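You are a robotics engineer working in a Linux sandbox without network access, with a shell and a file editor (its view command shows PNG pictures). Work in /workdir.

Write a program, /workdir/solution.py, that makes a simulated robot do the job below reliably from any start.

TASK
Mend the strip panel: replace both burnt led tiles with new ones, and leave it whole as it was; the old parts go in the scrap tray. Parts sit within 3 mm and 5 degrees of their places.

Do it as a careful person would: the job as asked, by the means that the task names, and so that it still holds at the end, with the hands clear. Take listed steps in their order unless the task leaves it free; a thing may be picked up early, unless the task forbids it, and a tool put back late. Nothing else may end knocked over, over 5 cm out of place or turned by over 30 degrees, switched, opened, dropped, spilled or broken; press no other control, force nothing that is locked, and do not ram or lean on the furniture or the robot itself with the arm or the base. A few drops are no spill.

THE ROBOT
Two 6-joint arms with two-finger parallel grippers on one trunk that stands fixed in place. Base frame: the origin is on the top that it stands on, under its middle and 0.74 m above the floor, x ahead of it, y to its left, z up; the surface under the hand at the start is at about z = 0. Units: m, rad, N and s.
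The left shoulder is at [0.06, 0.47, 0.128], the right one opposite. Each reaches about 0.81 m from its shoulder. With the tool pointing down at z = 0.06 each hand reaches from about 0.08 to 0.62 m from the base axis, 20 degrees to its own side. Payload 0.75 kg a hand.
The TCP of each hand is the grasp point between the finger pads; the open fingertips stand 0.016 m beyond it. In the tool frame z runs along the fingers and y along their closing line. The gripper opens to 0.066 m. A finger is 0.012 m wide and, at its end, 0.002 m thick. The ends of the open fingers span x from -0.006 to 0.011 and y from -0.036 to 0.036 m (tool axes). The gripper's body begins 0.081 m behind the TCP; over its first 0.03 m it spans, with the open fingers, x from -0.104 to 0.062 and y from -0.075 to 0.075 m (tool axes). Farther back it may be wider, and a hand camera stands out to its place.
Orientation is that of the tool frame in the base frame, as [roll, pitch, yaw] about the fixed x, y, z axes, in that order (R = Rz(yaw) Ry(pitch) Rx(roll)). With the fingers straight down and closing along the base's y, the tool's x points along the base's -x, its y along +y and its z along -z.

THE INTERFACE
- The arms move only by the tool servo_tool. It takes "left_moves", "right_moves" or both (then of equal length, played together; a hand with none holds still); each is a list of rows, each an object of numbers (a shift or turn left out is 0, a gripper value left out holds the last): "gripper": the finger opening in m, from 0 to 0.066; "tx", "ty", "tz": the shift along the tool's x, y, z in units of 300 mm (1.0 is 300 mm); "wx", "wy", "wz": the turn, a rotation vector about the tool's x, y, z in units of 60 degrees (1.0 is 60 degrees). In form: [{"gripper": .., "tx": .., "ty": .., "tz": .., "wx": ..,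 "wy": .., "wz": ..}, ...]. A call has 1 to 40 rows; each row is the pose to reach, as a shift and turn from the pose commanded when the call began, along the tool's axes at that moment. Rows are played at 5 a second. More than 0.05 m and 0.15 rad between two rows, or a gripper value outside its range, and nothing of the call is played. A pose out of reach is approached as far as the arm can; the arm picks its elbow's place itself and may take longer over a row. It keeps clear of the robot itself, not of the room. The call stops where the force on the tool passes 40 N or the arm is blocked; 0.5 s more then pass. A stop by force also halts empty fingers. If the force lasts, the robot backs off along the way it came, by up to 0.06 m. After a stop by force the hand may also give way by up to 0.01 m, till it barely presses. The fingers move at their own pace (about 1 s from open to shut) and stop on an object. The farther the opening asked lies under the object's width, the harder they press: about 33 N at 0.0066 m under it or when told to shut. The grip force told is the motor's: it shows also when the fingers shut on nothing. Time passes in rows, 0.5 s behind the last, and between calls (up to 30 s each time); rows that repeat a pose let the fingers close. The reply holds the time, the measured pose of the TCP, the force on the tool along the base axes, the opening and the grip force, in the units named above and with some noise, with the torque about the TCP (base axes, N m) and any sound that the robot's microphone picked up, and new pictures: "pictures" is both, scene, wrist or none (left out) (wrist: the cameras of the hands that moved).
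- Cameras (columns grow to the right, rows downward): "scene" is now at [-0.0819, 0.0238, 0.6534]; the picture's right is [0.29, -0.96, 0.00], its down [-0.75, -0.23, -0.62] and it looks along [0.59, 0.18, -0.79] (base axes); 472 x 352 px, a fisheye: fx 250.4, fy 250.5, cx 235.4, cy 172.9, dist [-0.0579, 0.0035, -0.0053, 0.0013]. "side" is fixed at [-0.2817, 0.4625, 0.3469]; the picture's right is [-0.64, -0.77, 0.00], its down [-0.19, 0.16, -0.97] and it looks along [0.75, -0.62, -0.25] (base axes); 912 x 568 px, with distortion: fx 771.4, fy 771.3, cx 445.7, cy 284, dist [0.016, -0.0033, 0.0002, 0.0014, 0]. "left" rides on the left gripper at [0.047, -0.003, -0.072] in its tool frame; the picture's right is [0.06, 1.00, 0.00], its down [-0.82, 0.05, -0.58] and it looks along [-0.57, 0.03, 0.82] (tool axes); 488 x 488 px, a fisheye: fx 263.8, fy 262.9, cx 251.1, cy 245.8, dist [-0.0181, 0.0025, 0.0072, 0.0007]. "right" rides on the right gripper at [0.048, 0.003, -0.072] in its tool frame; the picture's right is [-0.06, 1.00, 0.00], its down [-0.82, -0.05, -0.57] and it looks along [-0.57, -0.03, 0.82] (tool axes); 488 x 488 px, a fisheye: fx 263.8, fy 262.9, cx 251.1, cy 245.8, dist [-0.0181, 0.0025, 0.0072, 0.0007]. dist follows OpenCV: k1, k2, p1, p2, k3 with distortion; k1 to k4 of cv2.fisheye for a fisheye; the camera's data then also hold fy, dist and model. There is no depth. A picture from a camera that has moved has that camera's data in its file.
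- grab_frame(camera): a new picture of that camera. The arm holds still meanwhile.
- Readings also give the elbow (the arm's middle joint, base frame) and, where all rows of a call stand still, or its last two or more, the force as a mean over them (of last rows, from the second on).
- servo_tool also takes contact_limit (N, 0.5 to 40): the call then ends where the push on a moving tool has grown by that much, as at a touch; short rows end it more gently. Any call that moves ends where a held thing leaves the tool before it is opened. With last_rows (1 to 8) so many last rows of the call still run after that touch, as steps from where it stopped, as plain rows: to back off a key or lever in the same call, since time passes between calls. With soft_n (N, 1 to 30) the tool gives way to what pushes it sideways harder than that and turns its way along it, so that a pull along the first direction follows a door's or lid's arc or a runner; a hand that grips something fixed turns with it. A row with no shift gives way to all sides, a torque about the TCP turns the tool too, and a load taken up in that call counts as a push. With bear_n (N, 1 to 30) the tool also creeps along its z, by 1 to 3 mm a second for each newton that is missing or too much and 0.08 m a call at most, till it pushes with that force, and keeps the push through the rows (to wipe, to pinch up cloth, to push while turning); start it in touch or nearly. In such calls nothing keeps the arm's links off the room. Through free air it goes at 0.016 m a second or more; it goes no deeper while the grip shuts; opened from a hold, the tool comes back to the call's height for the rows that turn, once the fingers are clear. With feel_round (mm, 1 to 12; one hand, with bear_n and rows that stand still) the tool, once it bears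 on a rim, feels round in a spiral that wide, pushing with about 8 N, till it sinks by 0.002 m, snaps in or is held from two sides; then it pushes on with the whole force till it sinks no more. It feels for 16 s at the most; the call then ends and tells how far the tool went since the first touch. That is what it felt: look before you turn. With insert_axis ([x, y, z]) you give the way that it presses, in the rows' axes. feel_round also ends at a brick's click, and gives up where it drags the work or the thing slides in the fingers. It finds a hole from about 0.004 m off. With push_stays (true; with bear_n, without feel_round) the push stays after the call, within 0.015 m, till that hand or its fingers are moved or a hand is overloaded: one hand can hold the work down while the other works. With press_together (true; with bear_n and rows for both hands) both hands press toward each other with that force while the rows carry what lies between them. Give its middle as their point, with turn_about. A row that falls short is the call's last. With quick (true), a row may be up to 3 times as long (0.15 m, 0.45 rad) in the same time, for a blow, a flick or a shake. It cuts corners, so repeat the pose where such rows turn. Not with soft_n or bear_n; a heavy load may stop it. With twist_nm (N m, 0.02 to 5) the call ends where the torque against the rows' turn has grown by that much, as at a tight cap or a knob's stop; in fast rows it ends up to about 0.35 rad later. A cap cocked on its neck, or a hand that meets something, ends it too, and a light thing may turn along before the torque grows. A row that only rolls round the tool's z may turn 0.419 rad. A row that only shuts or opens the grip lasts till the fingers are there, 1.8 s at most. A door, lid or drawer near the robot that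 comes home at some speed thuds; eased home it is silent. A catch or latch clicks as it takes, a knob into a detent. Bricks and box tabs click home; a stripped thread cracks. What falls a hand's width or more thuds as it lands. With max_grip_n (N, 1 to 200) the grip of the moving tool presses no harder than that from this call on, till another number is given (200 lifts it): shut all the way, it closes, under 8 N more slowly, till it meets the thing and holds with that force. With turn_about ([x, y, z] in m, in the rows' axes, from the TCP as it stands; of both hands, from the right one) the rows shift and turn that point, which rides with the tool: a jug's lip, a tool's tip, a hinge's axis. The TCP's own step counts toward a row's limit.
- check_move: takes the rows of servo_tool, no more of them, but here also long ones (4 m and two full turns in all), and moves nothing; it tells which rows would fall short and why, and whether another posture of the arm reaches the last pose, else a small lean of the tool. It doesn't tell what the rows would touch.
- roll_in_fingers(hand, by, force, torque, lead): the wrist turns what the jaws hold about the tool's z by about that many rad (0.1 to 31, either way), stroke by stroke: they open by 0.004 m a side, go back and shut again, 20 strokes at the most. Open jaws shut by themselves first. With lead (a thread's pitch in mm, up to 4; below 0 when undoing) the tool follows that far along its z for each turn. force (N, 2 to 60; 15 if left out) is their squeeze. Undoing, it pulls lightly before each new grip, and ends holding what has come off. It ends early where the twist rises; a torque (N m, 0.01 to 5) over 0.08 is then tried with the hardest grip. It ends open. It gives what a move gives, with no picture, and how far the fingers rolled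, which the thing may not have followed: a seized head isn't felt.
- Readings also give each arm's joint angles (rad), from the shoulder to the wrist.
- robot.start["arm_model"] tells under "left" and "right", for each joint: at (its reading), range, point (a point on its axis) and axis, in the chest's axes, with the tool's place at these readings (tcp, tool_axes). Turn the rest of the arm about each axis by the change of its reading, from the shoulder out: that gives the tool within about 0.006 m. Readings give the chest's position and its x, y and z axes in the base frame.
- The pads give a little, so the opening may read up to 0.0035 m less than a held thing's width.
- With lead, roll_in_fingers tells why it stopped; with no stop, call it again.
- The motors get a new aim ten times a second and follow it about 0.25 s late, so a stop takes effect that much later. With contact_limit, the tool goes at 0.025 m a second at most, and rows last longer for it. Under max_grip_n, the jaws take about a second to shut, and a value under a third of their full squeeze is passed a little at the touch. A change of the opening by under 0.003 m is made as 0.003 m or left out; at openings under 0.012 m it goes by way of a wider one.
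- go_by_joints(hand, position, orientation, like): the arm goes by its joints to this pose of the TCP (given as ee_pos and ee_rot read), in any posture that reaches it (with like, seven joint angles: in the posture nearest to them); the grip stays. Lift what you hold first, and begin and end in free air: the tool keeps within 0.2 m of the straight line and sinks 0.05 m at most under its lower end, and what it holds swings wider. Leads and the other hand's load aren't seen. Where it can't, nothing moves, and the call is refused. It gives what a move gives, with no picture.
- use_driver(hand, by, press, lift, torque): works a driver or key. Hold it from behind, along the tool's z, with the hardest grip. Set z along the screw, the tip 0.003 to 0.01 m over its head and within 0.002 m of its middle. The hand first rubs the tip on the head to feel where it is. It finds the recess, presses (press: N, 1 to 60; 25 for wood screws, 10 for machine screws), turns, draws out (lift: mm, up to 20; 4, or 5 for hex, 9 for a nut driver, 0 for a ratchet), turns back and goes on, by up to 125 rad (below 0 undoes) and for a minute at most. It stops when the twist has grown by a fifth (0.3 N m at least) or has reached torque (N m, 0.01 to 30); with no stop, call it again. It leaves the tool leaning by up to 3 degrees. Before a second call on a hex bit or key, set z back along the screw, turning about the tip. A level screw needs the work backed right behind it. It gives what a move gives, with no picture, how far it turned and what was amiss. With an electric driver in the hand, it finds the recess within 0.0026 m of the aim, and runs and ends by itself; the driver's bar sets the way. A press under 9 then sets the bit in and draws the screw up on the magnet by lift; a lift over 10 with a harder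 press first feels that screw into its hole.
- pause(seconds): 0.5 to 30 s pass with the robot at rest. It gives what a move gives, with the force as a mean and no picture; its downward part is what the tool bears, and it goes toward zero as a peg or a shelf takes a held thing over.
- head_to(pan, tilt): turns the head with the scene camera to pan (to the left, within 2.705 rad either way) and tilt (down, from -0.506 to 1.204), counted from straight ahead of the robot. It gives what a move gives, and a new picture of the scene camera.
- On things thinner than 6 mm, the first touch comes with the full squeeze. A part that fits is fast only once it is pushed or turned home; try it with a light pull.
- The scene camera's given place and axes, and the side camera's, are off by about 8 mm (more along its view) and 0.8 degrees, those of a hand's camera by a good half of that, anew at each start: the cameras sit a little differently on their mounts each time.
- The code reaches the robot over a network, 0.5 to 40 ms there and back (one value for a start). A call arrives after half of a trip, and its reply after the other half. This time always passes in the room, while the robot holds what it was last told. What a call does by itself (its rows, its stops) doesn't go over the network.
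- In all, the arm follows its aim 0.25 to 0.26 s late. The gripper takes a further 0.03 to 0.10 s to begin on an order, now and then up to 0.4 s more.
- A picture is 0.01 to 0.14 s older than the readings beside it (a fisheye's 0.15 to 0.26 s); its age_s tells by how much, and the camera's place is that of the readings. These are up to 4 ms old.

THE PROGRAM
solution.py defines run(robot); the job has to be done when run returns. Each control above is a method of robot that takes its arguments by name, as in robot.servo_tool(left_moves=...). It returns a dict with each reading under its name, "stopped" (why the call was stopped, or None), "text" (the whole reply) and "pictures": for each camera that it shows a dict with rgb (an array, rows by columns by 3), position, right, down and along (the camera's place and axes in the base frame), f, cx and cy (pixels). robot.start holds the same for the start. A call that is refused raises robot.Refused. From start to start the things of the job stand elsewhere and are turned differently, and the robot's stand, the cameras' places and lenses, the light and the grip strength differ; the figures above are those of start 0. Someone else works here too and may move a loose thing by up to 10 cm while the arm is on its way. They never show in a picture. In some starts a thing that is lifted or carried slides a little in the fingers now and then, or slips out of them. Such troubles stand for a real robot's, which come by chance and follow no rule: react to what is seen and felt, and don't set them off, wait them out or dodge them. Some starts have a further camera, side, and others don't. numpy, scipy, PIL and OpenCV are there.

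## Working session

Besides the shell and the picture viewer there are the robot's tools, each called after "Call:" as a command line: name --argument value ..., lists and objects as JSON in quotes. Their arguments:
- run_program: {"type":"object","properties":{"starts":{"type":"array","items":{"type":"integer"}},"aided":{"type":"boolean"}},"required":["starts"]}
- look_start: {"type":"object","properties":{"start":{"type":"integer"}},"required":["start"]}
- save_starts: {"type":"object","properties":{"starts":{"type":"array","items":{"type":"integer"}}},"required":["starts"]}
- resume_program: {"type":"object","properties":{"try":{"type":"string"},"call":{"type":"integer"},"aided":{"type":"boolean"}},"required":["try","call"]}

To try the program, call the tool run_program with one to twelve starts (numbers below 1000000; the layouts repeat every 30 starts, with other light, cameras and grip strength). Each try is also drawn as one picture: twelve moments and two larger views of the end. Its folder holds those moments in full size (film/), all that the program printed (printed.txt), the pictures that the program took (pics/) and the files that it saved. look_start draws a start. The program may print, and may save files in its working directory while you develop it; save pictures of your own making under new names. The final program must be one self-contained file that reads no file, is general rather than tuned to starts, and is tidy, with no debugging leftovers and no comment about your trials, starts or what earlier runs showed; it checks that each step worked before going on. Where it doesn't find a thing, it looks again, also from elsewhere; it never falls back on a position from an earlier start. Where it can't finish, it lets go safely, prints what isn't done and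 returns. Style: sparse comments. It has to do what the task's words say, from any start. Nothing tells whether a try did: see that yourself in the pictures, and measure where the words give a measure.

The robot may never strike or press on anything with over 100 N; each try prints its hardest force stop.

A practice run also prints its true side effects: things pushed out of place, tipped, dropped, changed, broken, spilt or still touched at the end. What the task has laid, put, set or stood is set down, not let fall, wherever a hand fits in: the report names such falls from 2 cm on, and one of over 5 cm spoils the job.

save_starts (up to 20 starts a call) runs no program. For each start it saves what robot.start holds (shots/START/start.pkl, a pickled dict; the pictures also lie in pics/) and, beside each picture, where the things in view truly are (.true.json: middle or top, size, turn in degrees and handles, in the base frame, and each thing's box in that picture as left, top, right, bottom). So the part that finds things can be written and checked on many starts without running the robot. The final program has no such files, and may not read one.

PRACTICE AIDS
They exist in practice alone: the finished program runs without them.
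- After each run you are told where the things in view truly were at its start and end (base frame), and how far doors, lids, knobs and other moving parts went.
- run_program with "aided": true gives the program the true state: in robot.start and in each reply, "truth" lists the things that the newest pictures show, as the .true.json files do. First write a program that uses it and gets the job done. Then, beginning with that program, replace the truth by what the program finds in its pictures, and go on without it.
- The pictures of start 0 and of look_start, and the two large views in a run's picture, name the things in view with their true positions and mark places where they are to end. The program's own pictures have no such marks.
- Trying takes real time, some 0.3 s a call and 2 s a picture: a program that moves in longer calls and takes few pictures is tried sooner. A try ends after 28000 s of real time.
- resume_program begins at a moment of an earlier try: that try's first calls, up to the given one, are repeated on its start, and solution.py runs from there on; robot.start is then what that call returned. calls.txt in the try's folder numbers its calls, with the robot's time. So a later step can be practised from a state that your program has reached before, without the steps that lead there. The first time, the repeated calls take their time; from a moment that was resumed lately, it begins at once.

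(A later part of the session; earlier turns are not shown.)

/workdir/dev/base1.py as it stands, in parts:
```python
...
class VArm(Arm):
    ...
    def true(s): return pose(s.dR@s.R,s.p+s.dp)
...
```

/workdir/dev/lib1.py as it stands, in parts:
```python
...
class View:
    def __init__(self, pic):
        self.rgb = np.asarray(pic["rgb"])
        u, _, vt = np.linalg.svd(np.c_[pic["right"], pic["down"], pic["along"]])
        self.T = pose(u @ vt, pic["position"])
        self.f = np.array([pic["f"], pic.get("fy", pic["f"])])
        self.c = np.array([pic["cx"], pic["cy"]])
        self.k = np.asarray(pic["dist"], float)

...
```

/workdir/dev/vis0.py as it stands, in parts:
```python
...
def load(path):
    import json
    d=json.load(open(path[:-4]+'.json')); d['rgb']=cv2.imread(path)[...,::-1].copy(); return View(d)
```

View /workdir/tmp/m.png

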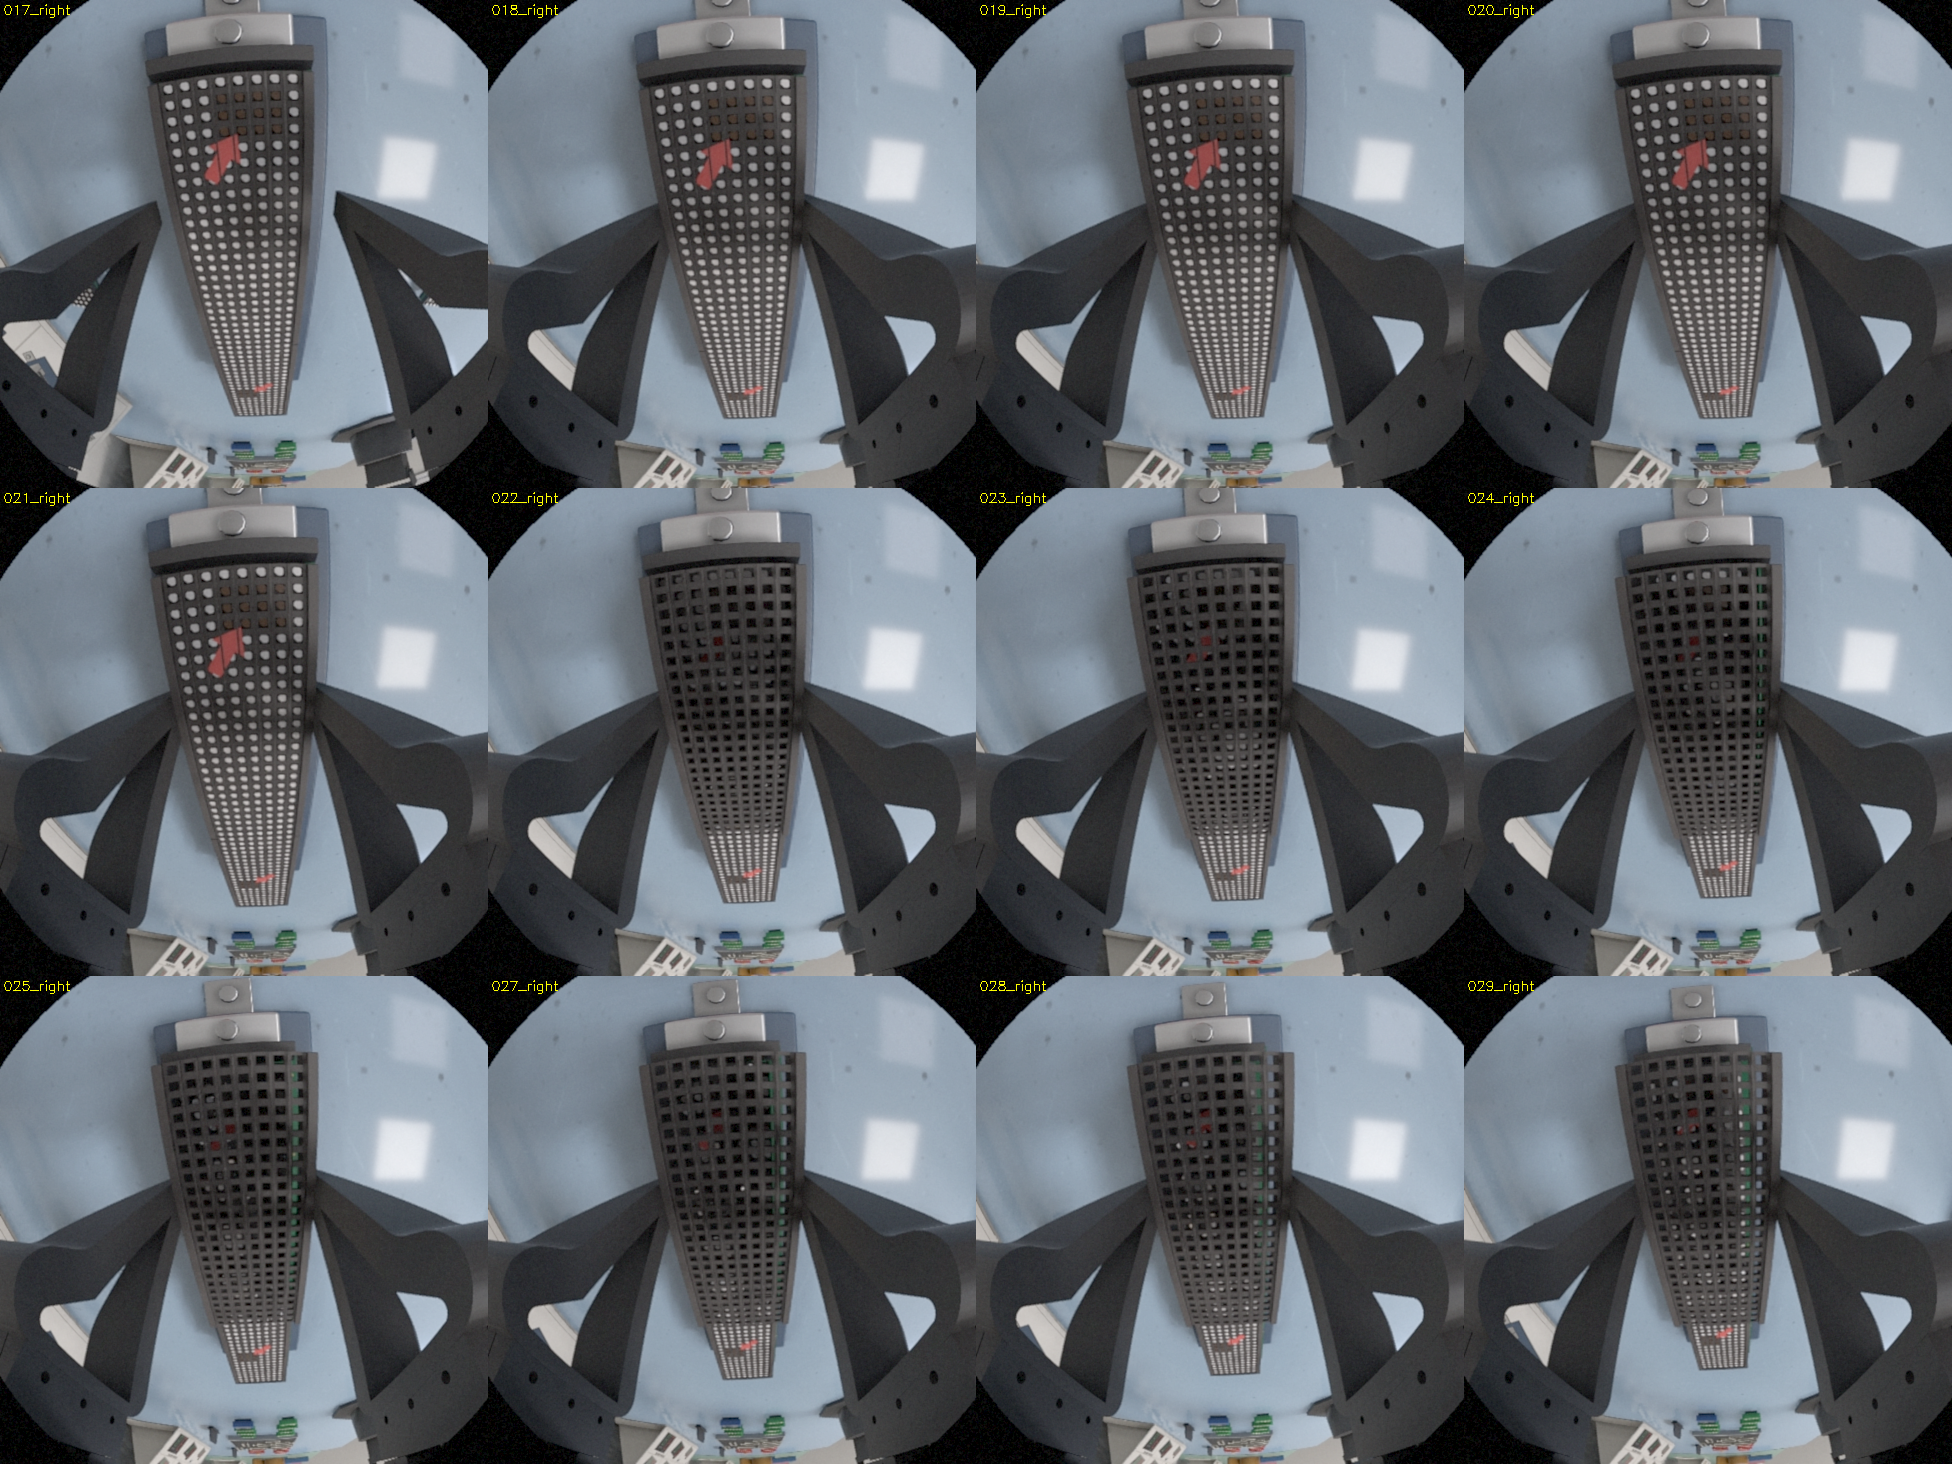

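```bash
cd /workdir && python3 - <<'EOF'
import cv2,numpy as np,glob
fs=['/workdir/runs/004_start0/pics/%03d_right.png'%i for i in (35,36,37,39,40,41)]
ims=[]
for f in fs:
    a=cv2.imread(f); a=(255*(a/255.)**0.7).astype(np.uint8); cv2.putText(a,f.split('/')[-1][:-4],(3,14),0,0.45,(0,255,255),1); ims.append(a)
cv2.imwrite('/workdir/tmp/m.png',np.vstack([np.hstack(ims[i:i+3]) for i in range(0,len(ims),3)]))
EOF
```

```text
(no output)
```

View /workdir/tmp/m.png

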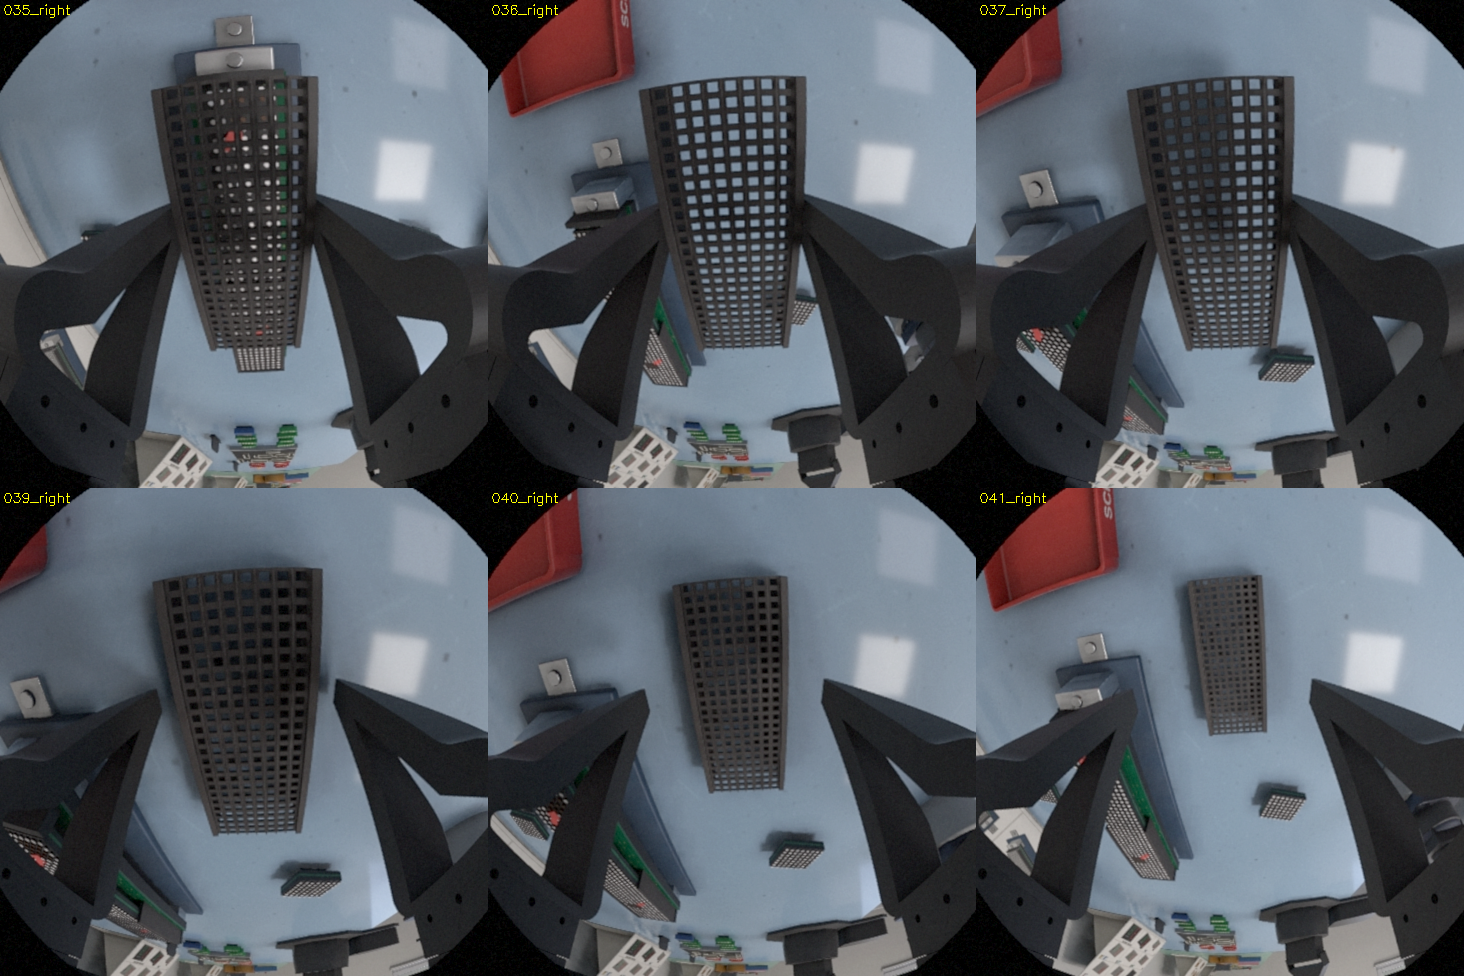

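```bash
mkdir -p /workdir/src && cd /workdir && cat > src/a_geom.py <<'EOF'
"""Mends the strip panel: mask off, burnt tile into the scrap tray, new tile in, mask on."""
import cv2
import numpy as np
from scipy.ndimage import distance_transform_edt, map_coordinates
from scipy.optimize import least_squares
from scipy.signal import correlate2d
from scipy.spatial import cKDTree
from scipy.spatial.transform import Rotation

MM = 0.001
UP = np.array([0.0, 0.0, 1.0])

# A part's frame lies in the middle of its LED plane, x across the panel and y along it.
PITCH = 4.8 * MM
SLOTS = 6
PANEL_Z = 54 * MM
LOOSE_Z = 18 * MM
GRIP_Z = 3 * MM
HOLES_Z = -0.5 * MM
TILE = np.array([38, 38]) * MM
MASK = np.array([45, 115]) * MM
TRAY = np.array([110, 130]) * MM
PANEL = np.array([95, 275]) * MM
TRAY_RIM, TRAY_FLOOR = 26 * MM, 4 * MM

OPEN = 66 * MM
CARRY_Z = 0.105
STIFFNESS = np.array([250, 270, 170, 70, 70, 40])


class Setback(Exception):
    """A step went wrong and may be tried again."""


def pose(R=None, p=(0, 0, 0)):
    T = np.eye(4)
    if R is not None:
        T[:3, :3] = R
    T[:3, 3] = p
    return T


def turn(v):
    return Rotation.from_rotvec(v).as_matrix()


def inv(T):
    return pose(T[:3, :3].T, -T[:3, :3].T @ T[:3, 3])


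def apply(T, P):
    return np.asarray(P) @ T[:3, :3].T + T[:3, 3]


def gap(A, B):
    """The shift and turn, along the outer axes, that take pose B to pose A."""
    return np.r_[A[:3, 3] - B[:3, 3], Rotation.from_matrix(A[:3, :3] @ B[:3, :3].T).as_rotvec()]


def shift(T, e):
    return pose(turn(e[3:]) @ T[:3, :3], T[:3, 3] + e[:3])


def raised(T, h):
    return pose(T[:3, :3], T[:3, 3] + h * UP)


def level(x, y, z, yaw=0.0):
    return pose(turn(yaw * UP), (x, y, z))


def down(x, y, z, yaw, lean=0.0):
    return pose(turn(yaw * UP) @ np.diag([1.0, -1, -1]) @ turn([0, lean, 0]), (x, y, z))


def heading(T):
    return np.arctan2(T[1, 0], T[0, 0])


def wrap(angle, period=2 * np.pi):
    return (angle + period / 2) % period - period / 2


def apart(A, B):
    return np.linalg.norm(A[:2, 3] - B[:2, 3])

EOF
cat > src/b_vision.py <<'EOF'

class View:
    """A fisheye picture with its camera's pose T."""

    def __init__(self, pic):
        self.rgb = np.asarray(pic["rgb"])
        u, _, vt = np.linalg.svd(np.c_[pic["right"], pic["down"], pic["along"]])
        self.T = pose(u @ vt, pic["position"])
        self.f = np.array([pic["f"], pic.get("fy", pic["f"])])
        self.c = np.array([pic["cx"], pic["cy"]])
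        self.k = np.asarray(pic.get("dist", np.zeros(4)), float)

    def project(self, P):
        r = np.maximum(np.hypot(P[..., 0], P[..., 1]), 1e-9)
        t = np.minimum(np.arctan2(r, P[..., 2]), 1.5)
        return P[..., :2] * (t * np.polyval(np.r_[self.k[3::-1], 1], t * t) / r)[..., None] * self.f + self.c

    def pixels(self, T, P):
        return self.project(apply(inv(self.T) @ T, P))

    def flat(self, T, half, res):
        """The picture laid on the plane z = 0 of frame T, round its origin."""
        x, y = np.meshgrid(np.arange(-half[0], half[0], res), np.arange(-half[1], half[1], res))
        px = self.pixels(T, np.dstack([x, y, 0 * x])).astype(np.float32)
        return cv2.remap(self.rgb, px[..., 0], px[..., 1], cv2.INTER_CUBIC).astype(np.float32)

    def covered(self, T, P, cover):
        """Which points P of frame T lie behind the part cover = (pose, size)."""
        if cover is None:
            return np.zeros(len(P), bool)
        X = inv(cover[0])
        eye, P = apply(X, self.T[:3, 3]), apply(X @ T, P)
        hits = [eye + (P - eye) * ((z - eye[2]) / (P[:, 2] - eye[2]))[:, None] for z in (0, -10 * MM)]
        return np.any([(abs(h[:, :2]) < cover[1] / 2 + 3 * MM).all(1) for h in hits], 0)


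def find_dots(view, T, half, cover, res=0.6 * MM):
    grey = view.flat(T, half, res).min(2)
    wide = cv2.GaussianBlur(grey, (0, 0), 2.2 * MM / res)
    d = cv2.GaussianBlur(grey, (0, 0), 0.8 * MM / res) - wide
    top = (d >= cv2.dilate(d, np.ones((7, 7), np.uint8))) & (d > 0.05 * (wide + 25))
    top[[0, -1]] = top[:, [0, -1]] = False
    y, x = np.nonzero(top)
    dx, dy = (d[y, x + 1] - d[y, x - 1]) / 2, (d[y + 1, x] - d[y - 1, x]) / 2
    xx, yy = d[y, x + 1] + d[y, x - 1] - 2 * d[y, x], d[y + 1, x] + d[y - 1, x] - 2 * d[y, x]
    xy = (d[y + 1, x + 1] + d[y - 1, x - 1] - d[y + 1, x - 1] - d[y - 1, x + 1]) / 4
    det = xx * yy - xy * xy
    rounded = det > 0.14 * (xx + yy) ** 2
    det = np.where(rounded, det, 1)
    x, y = x - np.clip((yy * dx - xy * dy) / det, -1, 1), y - np.clip((xx * dy - xy * dx) / det, -1, 1)
    P = np.c_[x * res - half[0], y * res - half[1], 0 * x][rounded]
    return P[~view.covered(T, P, cover)]


def lattices(P, least=12):
    """Groups dots into square lattices, largest first: (whole-number places, indices into P)."""
    if len(P) < least:
        return []
    tree = cKDTree(P)
    dist, near = tree.query(P, 5)
    used, found = np.zeros(len(P), bool), []
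    for s in np.argsort(dist[:, 4] / dist[:, 1]):
        if used[s] or not 0.7 * PITCH < dist[s, 1] < 1.3 * PITCH or dist[s, 4] > 1.3 * dist[s, 1]:
            continue
        v = P[near[s, 1:]] - P[s]
        v = v[np.argsort((np.arctan2(v[:, 1], v[:, 0]) + np.pi / 4) % (2 * np.pi))]
        if np.linalg.norm(v[:2] + v[2:], axis=1).max() > 0.2 * PITCH:
            continue
        cells, mine, todo = {(0, 0): s}, {s}, [((0, 0), (v[:2] - v[2:]) / 2)]
        while todo:
            (i, j), basis = todo.pop(0)
            for axis, sign in ((0, 1), (0, -1), (1, 1), (1, -1)):
                key = (i + sign * (axis == 0), j + sign * (axis == 1))
                if key in cells:
                    continue
                miss, n = tree.query(P[cells[i, j]] + sign * basis[axis])
                if miss < 0.2 * PITCH and n not in mine and not used[n]:
                    new = basis.copy()
                    new[axis] = 0.7 * basis[axis] + 0.3 * sign * (P[n] - P[cells[i, j]])
                    cells[key] = n
                    mine.add(n)
                    todo.append((key, new))
        cells = {(i, j): n for (i, j), n in cells.items()
                 if any({(i + a, j), (i, j + b), (i + a, j + b)} <= cells.keys() for a in (1, -1) for b in (1, -1))}
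        if len(cells) >= least:
            ids = np.array(list(cells.values()))
            used[ids] = True
            found.append((np.array(list(cells)), ids))
    return sorted(found, key=lambda f: -len(f[1]))


def sites(ij, shape):
    return np.c_[(ij - (np.array(shape) - 1) / 2) * PITCH, np.zeros(len(ij))]


def fit_pose(view, T, P, px):
    return shift(T, least_squares(lambda e: (view.pixels(shift(T, e), P) - px).ravel(), np.zeros(6),
                                  x_scale=[MM] * 3 + [0.02] * 3, loss="soft_l1", f_scale=0.3).x)


def find_grids(view, prior, pattern, reach, cover=None):
    """Finds a pattern of dots within reach rows of the pose prior: yields its pose and the dots seen."""
    shape = np.array(pattern.shape) + 2 * reach
    half = (shape / 2 + 0.5) * PITCH
    P = find_dots(view, prior, half, cover)
    for ij, ids in lattices(P[:, :2])[:3]:
        a, b = (ij - ij.mean(0)) @ [1, 1j], (P[ids] - P[ids].mean(0)) @ [1, 1j, 0]
        T = prior @ level(*P[ids].mean(0), np.angle(np.vdot(a, b)))
        Q = sites(ij - ij.mean(0), (1, 1))
        T = fit_pose(view, T, Q, view.pixels(prior, P[ids]))
        corner = sites(np.zeros((1, 2)), shape)[0]
        middle = apply(inv(T), prior[:3, 3])
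        middle = Q[0] - corner + np.round((middle - Q[0] + corner) / PITCH) * PITCH
        T = T @ level(middle[0], middle[1], 0)

        dots = find_dots(view, T, half, cover)
        ij = np.round((dots - corner)[:, :2] / PITCH).astype(int)
        on = (np.linalg.norm(dots - sites(ij, shape), axis=1) < 0.15 * PITCH) & ((ij >= 0) & (ij < shape)).all(1)
        dots, ij = dots[on], ij[on]
        found = np.zeros(shape, bool)
        found[tuple(ij.T)] = True
        every = sites(np.argwhere(np.ones(shape)), shape)
        px = view.pixels(T, every)
        clear = (np.linalg.norm(px - view.c, axis=1) < 0.47 * len(view.rgb)) & ~view.covered(T, every, cover)
        clear &= np.linalg.norm(view.pixels(T, every + [0, PITCH, 0]) - px, axis=1) > 3.5
        score = correlate2d(np.where(found, 1.0, -0.7 * clear.reshape(shape)), pattern, "valid")
        score -= 0.5 * abs(np.indices(score.shape) - reach).sum(0)
        first = np.array(np.unravel_index(score.argmax(), score.shape))
        seen = found[first[0]:, first[1]:][:8, :pattern.shape[1]] & pattern
        keep = np.array([tuple(k) in set(map(tuple, np.argwhere(seen))) for k in ij - first], bool)
        if seen.sum() >= 24:
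            start = T @ level(*(first - reach) * PITCH, 0)
            yield fit_pose(view, start, sites(ij[keep] - first, pattern.shape), view.pixels(T, dots[keep])), seen


def find_mount(views, told):
    """Where a hand's camera truly sits, from the outline of the open fingers."""
    view = views[0]
    grey = cv2.GaussianBlur(np.max([v.rgb.max(2) for v in views], 0).astype(np.float32), (0, 0), 0.7)
    corners = np.array([[16.8, 53.3, -30], [7.1, 34.9, 16], [7.1, 33, 16], [-2.8, 33, 16], [-21.5, 37.8, -40]]) * MM
    edges = ((0, np.linspace(0.05, 0.9, 12)), (2, np.linspace(0.2, 0.8, 6)), (3, np.linspace(0.08, 0.98, 12)))
    P = np.array([corners[k] + t * (corners[k + 1] - corners[k]) for k, ts in edges for t in ts])
    D = np.array([corners[k + 1] - corners[k] for k, ts in edges for _ in ts])
    side = np.repeat([1, -1], len(P))
    P, D = np.r_[P, P * [1, -1, 1]], np.r_[D, D * [1, -1, 1]]

    def at(px):
        return map_coordinates(grey, [px[..., 1], px[..., 0]], order=1, mode="nearest")

    def outline(e):
        X = inv(shift(told, e))
        px = view.project(apply(X, P))
        t = view.project(apply(X, P + 0.01 * D)) - px
        return px, np.c_[-t[:, 1], t[:, 0]] * (side / np.linalg.norm(t, axis=1))[:, None]

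    normal = outline(np.zeros(6))[1]
    moves = np.stack(np.meshgrid(*[np.arange(-16, 17, 2) * MM] * 3), -1).reshape(-1, 3)
    px = view.project(apply(inv(told), P)[None] - (moves @ told[:3, :3])[:, None])
    score = np.clip(np.log((at(px + 5 * normal) + 15) / (at(px - 5 * normal) + 15)), 0, 0.7).mean(1)
    e = np.r_[moves[score.argmax()], 0, 0, 0]
    for reach in (8, 3, 3):
        px, normal = outline(e)
        steps = np.arange(-reach, reach + 0.1, 0.25)
        scan = px[:, None] + steps[None, :, None] * normal[:, None]
        rise = at(scan + normal[:, None]) - at(scan - normal[:, None])
        edge, ok = px + steps[rise.argmax(1), None] * normal, rise.max(1) > 8
        e = least_squares(lambda e: np.r_[((outline(e)[0] - edge) * normal).sum(1)[ok], e / np.repeat([0.01, 0.003], 3)],
                          e, loss="cauchy", f_scale=0.6, x_scale=[MM] * 3 + [0.01] * 3).x
    return shift(told, e)


class TopView:
    """A picture laid on a level plane and sorted by colour against the table's."""

    def __init__(self, view, frame, half, res):
        self.frame, self.half, self.res = frame, np.array(half), res
        rgb = cv2.GaussianBlur(view.flat(frame, half, res), (0, 0), 1) + 4
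        green = rgb[..., 1]
        table = np.median(rgb[green >= 0.6 * np.percentile(green[green >= min(12, green.max())], 75)], 0)
        shade = np.log(rgb / table)
        self.dark = shade[..., 2] < -0.55
        self.red = rgb[..., 0] > 1.7 * green + 8
        self.thing = self.dark | (shade[..., 0] - shade[..., 2] > max(0.5 * np.log(table[2] / table[0]), 0.1))

    def cells(self, P):
        return (apply(inv(self.frame), P)[..., :2] + self.half) / self.res

    def sample(self, image, P):
        c = self.cells(P)
        return map_coordinates(image, [c[..., 1], c[..., 0]], order=1, mode="nearest")

    def patch(self, T, size):
        corners = self.cells(apply(T, np.array([[1, 1, 0], [1, -1, 0], [-1, -1, 0], [-1, 1, 0]]) * np.r_[size / 2, 0]))
        return cv2.fillConvexPoly(np.zeros(self.dark.shape, np.uint8), np.round(corners).astype(np.int32), 1) > 0

    def boxes(self, yes, unsure, size, span, most=1):
        """The best places of a rectangle that is filled by yes and has none of it around: (score, pose)."""
        evidence = np.where(unsure, 0, np.where(yes, 1, -1)).astype(np.float32)
        n = int((np.hypot(*size) / 2 + 10 * MM) / self.res) + 1
        u, v = np.meshgrid(*[np.arange(-n, n + 1) * self.res] * 2)
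        best, turned = np.full(evidence.shape, -9.0), np.zeros(evidence.shape)
        for yaw in np.arange(-span, span, 1.5 * self.res / max(size)):
            c, s = np.cos(yaw), np.sin(yaw)
            out = np.maximum(abs(u * c + v * s) - size[0] / 2, abs(v * c - u * s) - size[1] / 2)
            inside = np.clip(0.5 - out / self.res, 0, 1)
            ring = np.clip(0.5 - (out - 10 * MM) / self.res, 0, 1) - inside
            score = cv2.filter2D(evidence, -1, inside / inside.sum() - ring / ring.sum(), borderType=cv2.BORDER_CONSTANT)
            turned[score > best] = yaw
            best = np.maximum(best, score)
        found = []
        for _ in range(most):
            y, x = np.unravel_index(best.argmax(), best.shape)
            T = self.frame @ level(x * self.res - self.half[0], y * self.res - self.half[1], 0, turned[y, x])
            found.append((best[y, x] / 2, T))
            best[self.patch(T, size + 25 * MM)] = -9
        return found


class Survey(TopView):
    """The work area as the head sees it."""

    def __init__(self, view, panel=None):
        super().__init__(view, level(0.3, 0, 12 * MM), (0.33, 0.56), 2.5 * MM)
        nothing = np.zeros_like(self.red)
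        score, self.tray = self.boxes(self.red, nothing, TRAY + [12 * MM, 0], np.pi / 2)[0]
        if score < 0.4:
            self.tray = None
        if panel is None:
            score, panel = self.boxes(self.dark & ~self.red, self.thing & ~self.dark, PANEL, np.pi / 2)[0]
            panel = raised(panel, PANEL_Z - panel[2, 3]) if score > 0.55 else None
        self.panel = panel
        known = nothing if panel is None else self.patch(panel, PANEL + [8 * MM, 0])
        if self.tray is not None:
            known = known | self.patch(self.tray, TRAY + [24 * MM, 12 * MM])
        disc = cv2.getStructuringElement(cv2.MORPH_ELLIPSE, (31, 31))
        tall = cv2.morphologyEx((self.thing & ~known).astype(np.uint8), cv2.MORPH_OPEN, disc) > 0
        self.headroom = (distance_transform_edt(~tall) - distance_transform_edt(tall)) * self.res
        self.unsure = known | tall
        self.busy = cv2.morphologyEx(self.thing.astype(np.uint8), cv2.MORPH_OPEN, np.ones((3, 3))) > 0

    def loose(self, size):
        """Places where a part of this size may lie on the table."""
        span = np.pi / 4 if size[0] == size[1] else np.pi / 2
        found = self.boxes(self.thing, self.unsure, size + 5 * MM, span, 6)
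        return [(score, raised(T, LOOSE_Z - T[2, 3])) for score, T in found if score > 0.45]

    def room(self, without=None):
        """The distance from each place to the nearest thing."""
        return distance_transform_edt(~self.busy if without is None else ~self.busy | self.patch(*without)) * self.res

EOF
cat > tmp/s2.py <<'EOF'
import pickle,glob,json,time,numpy as np
exec(open('src/a_geom.py').read()+open('src/b_vision.py').read())
ims=[]
for d in sorted(glob.glob('runs/008_*')):
    log=pickle.load(open(d+'/log.pkl','rb'))
    v=View([r for n,k,r in log if n=='head_to'][0]['pictures']['scene'])
    t=time.time(); S=Survey(v); tiles=S.loose(TILE); masks=S.loose(MASK); t=time.time()-t
    tr=json.load(open('shots/%d/pics/000_scene.true.json'%(int(d.split('start')[1])%30)))['things']
    f=lambda T:'(%.3f %.3f %.0f)'%(T[0,3],T[1,3],np.degrees(heading(T)))
    print(d,'%.1fs'%t,'panel',f(S.panel),'tray',f(S.tray),'true',np.mean([x['centre'] for x in tr if 'mask' in x['name']],0)[:2],[x['centre'][:2] for x in tr if x['name']=='led tile' and x['centre'][2]<0.02])
    print('   tiles',['%.2f'%s+f(T) for s,T in tiles]); print('   masks',['%.2f'%s+f(T) for s,T in masks])
    ims.append(np.dstack([S.busy*255,S.unsure*120,(S.headroom<0)*255]).astype(np.uint8))
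cv2.imwrite('tmp/m.png',np.hstack(ims[1:7])[...,::-1])
EOF
python3 tmp/s2.py
```

```text
runs/008_start30 2.6s panel (0.305 -0.013 1) tray (0.325 -0.288 -1) true [ 0.31 -0.01] [[0.439, -0.013], [0.158, 0.007]]
   tiles ['0.77(0.427 -0.013 -15)', '0.71(0.147 0.007 -15)', '0.50(0.345 0.520 -0)', '0.49(0.250 0.525 5)']
   masks []
runs/008_start31 2.4s panel (0.330 -0.033 -0) tray (0.352 -0.303 88) true [ 0.31 -0.01] [[0.278, 0.251], [0.412, 0.014]]
   tiles ['0.88(0.430 -0.003 45)', '0.82(0.292 0.240 -30)', '0.51(0.277 0.512 -20)', '0.48(0.375 0.510 -25)']
   masks []
runs/008_start35 2.2s panel (0.325 0.002 -0) tray (0.342 -0.275 -1) true [ 0.31 -0.01] [[0.416, -0.022], [0.214, 0.015]]
   tiles ['0.83(0.427 -0.010 -0)', '0.83(0.222 0.025 15)', '0.45(0.272 0.550 -0)']
   masks []
runs/008_start38 2.2s panel (0.258 -0.045 -0) tray (0.277 -0.318 -2) true [ 0.26 -0.06] [[0.361, 0.199], [0.114, -0.022]]
   tiles ['0.80(0.352 0.215 -40)', '0.70(0.112 -0.008 45)', '0.60(0.390 0.535 15)', '0.54(0.302 0.482 -20)', '0.54(0.207 0.485 -25)', '0.51(0.302 0.530 -5)']
   masks []
runs/008_start42 2.1s panel (0.320 0.002 1) tray (0.342 -0.275 -1) true [ 0.31 -0.01] [[0.424, 0.029], [0.438, 0.156]]
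   tiles ['0.81(0.443 0.165 -35)', '0.77(0.430 0.042 -15)', '0.48(0.362 0.528 -5)', '0.47(0.265 0.528 -5)']
   masks []
runs/008_start47 2.3s panel (0.280 -0.068 -1) tray (0.295 -0.345 -1) true [ 0.26 -0.06] [[0.261, 0.271], [0.322, 0.118]]
   tiles ['0.81(0.277 0.265 -0)', '0.81(0.340 0.112 -15)', '0.62(0.422 0.540 -0)', '0.55(0.232 0.470 -25)', '0.53(0.330 0.468 -25)', '0.51(0.522 0.550 -0)']
   masks ['0.50(0.562 0.552 89)']
runs/008_start55 2.6s panel (0.310 -0.013 1) tray (0.330 -0.295 -1) true [ 0.31 -0.01] [[0.457, 0.025], [0.413, -0.05]]
   tiles ['0.72(0.452 0.020 -30)', '0.71(0.407 -0.055 15)', '0.49(0.532 -0.070 -0)', '0.46(0.258 0.522 -30)']
   masks ['0.53(0.568 -0.068 85)']
runs/008_start56 2.6s panel (0.325 -0.005 -1) tray (0.345 -0.293 -1) true [ 0.31 -0.01] [[0.097, 0.077], [0.466, -0.039]]
   tiles ['0.78(0.482 -0.038 -25)', '0.73(0.105 0.080 45)']
   masks []
```

View /workdir/tmp/m.png

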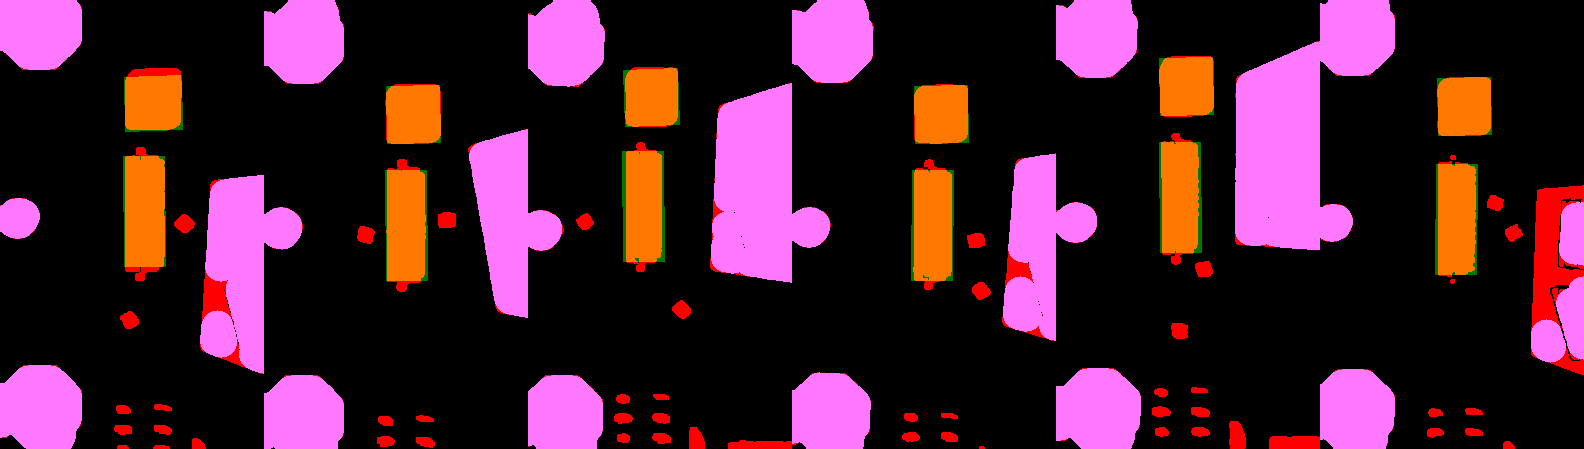

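```bash
cd /workdir && python3 - <<'EOF'
import re
s=open('src/b_vision.py').read()
s=s.replace("""        tall = cv2.morphologyEx((self.thing & ~known).astype(np.uint8), cv2.MORPH_OPEN, disc) > 0
""","""        tall = cv2.morphologyEx((self.thing & ~known).astype(np.uint8), cv2.MORPH_CLOSE, np.ones((5, 5)))
        tall = cv2.morphologyEx(tall, cv2.MORPH_OPEN, disc) > 0
""")
s=s.replace("""        keep = np.array([tuple(k) in set(map(tuple, np.argwhere(seen))) for k in ij - first], bool)
        if seen.sum() >= 24:
            start = T @ level(*(first - reach) * PITCH, 0)
            yield fit_pose(view, start, sites(ij[keep] - first, pattern.shape), view.pixels(T, dots[keep])), seen
""","""        if seen.sum() >= 24:
            where = np.zeros((*shape, 3))
            where[tuple(ij.T)] = dots
            ij = np.argwhere(seen)
            px = view.pixels(T, where[tuple((ij + first).T)])
            yield fit_pose(view, T @ level(*(first - reach) * PITCH, 0), sites(ij, pattern.shape), px), seen
""")
open('src/b_vision.py','w').write(s)
s=open('src/a_geom.py').read()
s=s.replace("PANEL = np.array([95, 275]) * MM","PANEL = np.array([95, 283]) * MM")
open('src/a_geom.py','w').write(s)
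EOF
cat > tmp/g1.py <<'EOF'
import pickle,glob,json,time,numpy as np
exec(open('src/a_geom.py').read()+open('src/b_vision.py').read())
def pe(e): return '%5.1f %5.1f %5.1f | %5.2f %5.2f %5.2f' % (*(e[:3] * 1e3), *np.degrees(e[3:]))
def load(path):
    d=json.load(open(path[:-4]+'.json')); d['rgb']=cv2.imread(path)[...,::-1].copy(); return View(d)
W=level(0.31,-0.01,PANEL_Z); full=np.ones((8,48),bool)
L=lambda i:load('runs/004_start0/pics/%03d_right.png'%i)
v=L(4); t=time.time()
for T,seen in find_grids(v,W,full,8): print('first',pe(gap(T,W)),seen.reshape(8,6,8).sum((0,2)),time.time()-t); break
C=inv(v.T)@T
for i in (8,13,17,18,19,21):
    v=L(i)
    for T2,seen in find_grids(v,T,full,3): print(i,pe(gap(T2,T)),seen.reshape(8,6,8).sum((0,2))); T=T2; break
    if i>=18: M=inv(v.T)@T@level(0,-0.0576,0); print('   mask in cam',pe(gap(M,np.eye(4))))
for i in (22,24,27,35,36,37,39,40):
    v=L(i); prior=v.T@M
    for T2,seen in find_grids(v,prior,np.ones((8,24),bool),2): print(i,'bright',pe(gap(inv(prior)@T2,np.eye(4))),seen.sum(1),seen.sum(0)); break
    v.rgb=(80-v.rgb.astype(int).clip(0,80)).astype(np.uint8)
    for T2,seen in find_grids(v,prior,np.ones((8,24),bool),2): print(i,'dark  ',pe(gap(inv(prior)@T2,np.eye(4))),seen.sum(1),seen.sum(0)); break
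EOF
python3 tmp/g1.py
```

```text
first -10.6   4.5   7.3 |  3.93  4.52 -1.42 [51 64 64 64 53 64] 0.08510994911193848
8   7.7  -3.6   0.9 |  0.05 -0.24 -1.19 [51 64 64 64 53 45]
13   3.0  -1.9   0.0 | -0.08 -0.17 -0.49 [51 64 64 64 51 23]
17   1.6  -1.7  -0.4 | -0.08 -0.02 -0.21 [51 64 64 64 46 10]
18   0.4   0.0   0.2 | -0.00 -0.01 -0.03 [51 64 64 64 48 12]
   mask in cam  -1.5   3.2  90.6 | -5.06 -170.88 -53.46
19  -0.0  -0.0   0.0 |  0.00 -0.01  0.00 [51 64 64 64 49 12]
   mask in cam  -1.5   3.2  90.6 | -5.06 -170.88 -53.46
21  -0.2   0.1   0.1 | -0.00 -0.01  0.01 [51 64 64 64 44  9]
   mask in cam  -1.5   3.2  90.6 | -5.09 -170.95 -53.42
22 bright   2.3  -2.3  -0.1 | -0.50 -0.27  0.02 [12 10 15 16 20 14 19  0] [0 3 7 4 5 5 2 2 5 6 5 5 5 5 7 7 5 6 6 6 4 6 0 0]
22 dark    -0.0   0.2  -0.4 | -0.14  0.07  0.02 [18 21 20 21 21 21 21 23] [2 7 6 7 7 8 8 8 8 8 8 8 8 8 8 8 8 8 8 8 7 8 2 0]
24 bright   2.3   7.4  -0.3 |  0.03 -0.02  0.16 [11 13  9 12 16 14 16  0] [5 5 5 5 2 5 2 5 2 3 5 6 7 6 2 5 5 7 5 1 0 1 0 2]
24 dark     0.0   0.2  -0.4 |  0.19 -0.06  0.02 [10 22 20 19 19 21 24 24] [3 7 7 7 6 6 7 6 7 7 7 7 8 8 8 8 8 8 8 8 8 6 2 2]
27 bright   2.2   2.6  -0.3 |  0.12 -0.13  0.13 [ 6 16 16 16 15 10 16  0] [5 4 4 5 6 3 6 4 3 3 4 5 5 6 7 6 5 1 6 5 0 0 1 1]
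27 dark    -0.0   0.2  -0.4 |  0.45 -0.17  0.07 [ 1 20 22 24 21 14 23 24] [7 7 6 7 6 3 5 7 6 6 6 7 6 7 7 7 7 6 6 7 7 4 5 7]
35 dark    -0.9  -1.8   2.7 | -1.33 -0.35 -0.83 [10  9  6  5  7 11 12 12] [0 0 0 0 0 1 1 0 0 0 1 2 3 4 7 5 5 5 5 8 8 5 6 6]
36 bright   0.1   0.3  -1.4 |  0.29 -0.04  0.02 [20 22 24 24 24 24 24  3] [7 7 7 7 7 7 7 7 7 7 7 7 7 7 7 7 5 5 6 6 7 8 8 8]
36 dark    -2.3  -2.1  -1.5 |  0.44  0.00  0.01 [ 2 14 15 14 15 19 19  8] [0 6 7 7 7 7 7 7 7 6 7 6 5 3 5 2 2 1 1 1 2 3 4 3]
37 bright   0.1   0.3  -1.5 |  0.46  0.19  0.04 [24 24 24 22 20 24 24  3] [7 5 5 6 6 7 7 7 7 7 7 7 7 7 7 7 7 7 7 7 7 8 8 8]
37 dark    -2.3   2.6  -1.3 |  0.31  0.50 -0.05 [ 1 13 18 12  9 10 17  1] [2 5 4 5 6 6 5 6 4 5 6 2 1 2 2 1 1 2 3 1 2 2 3 5]
39 bright   1.5  -1.2  -0.6 | -2.45  0.13  0.02 [14 11  8  9 10  9 11  0] [0 3 6 6 7 7 5 5 7 2 2 2 2 4 4 3 1 4 2 0 0 0 0 0]
39 dark    -0.8   1.3  -0.7 | -1.77  0.04  0.04 [14 19 13 13 14 16 10 21] [2 5 4 7 4 7 6 7 6 7 7 7 7 8 6 8 8 7 5 1 1 0 0 0]
```

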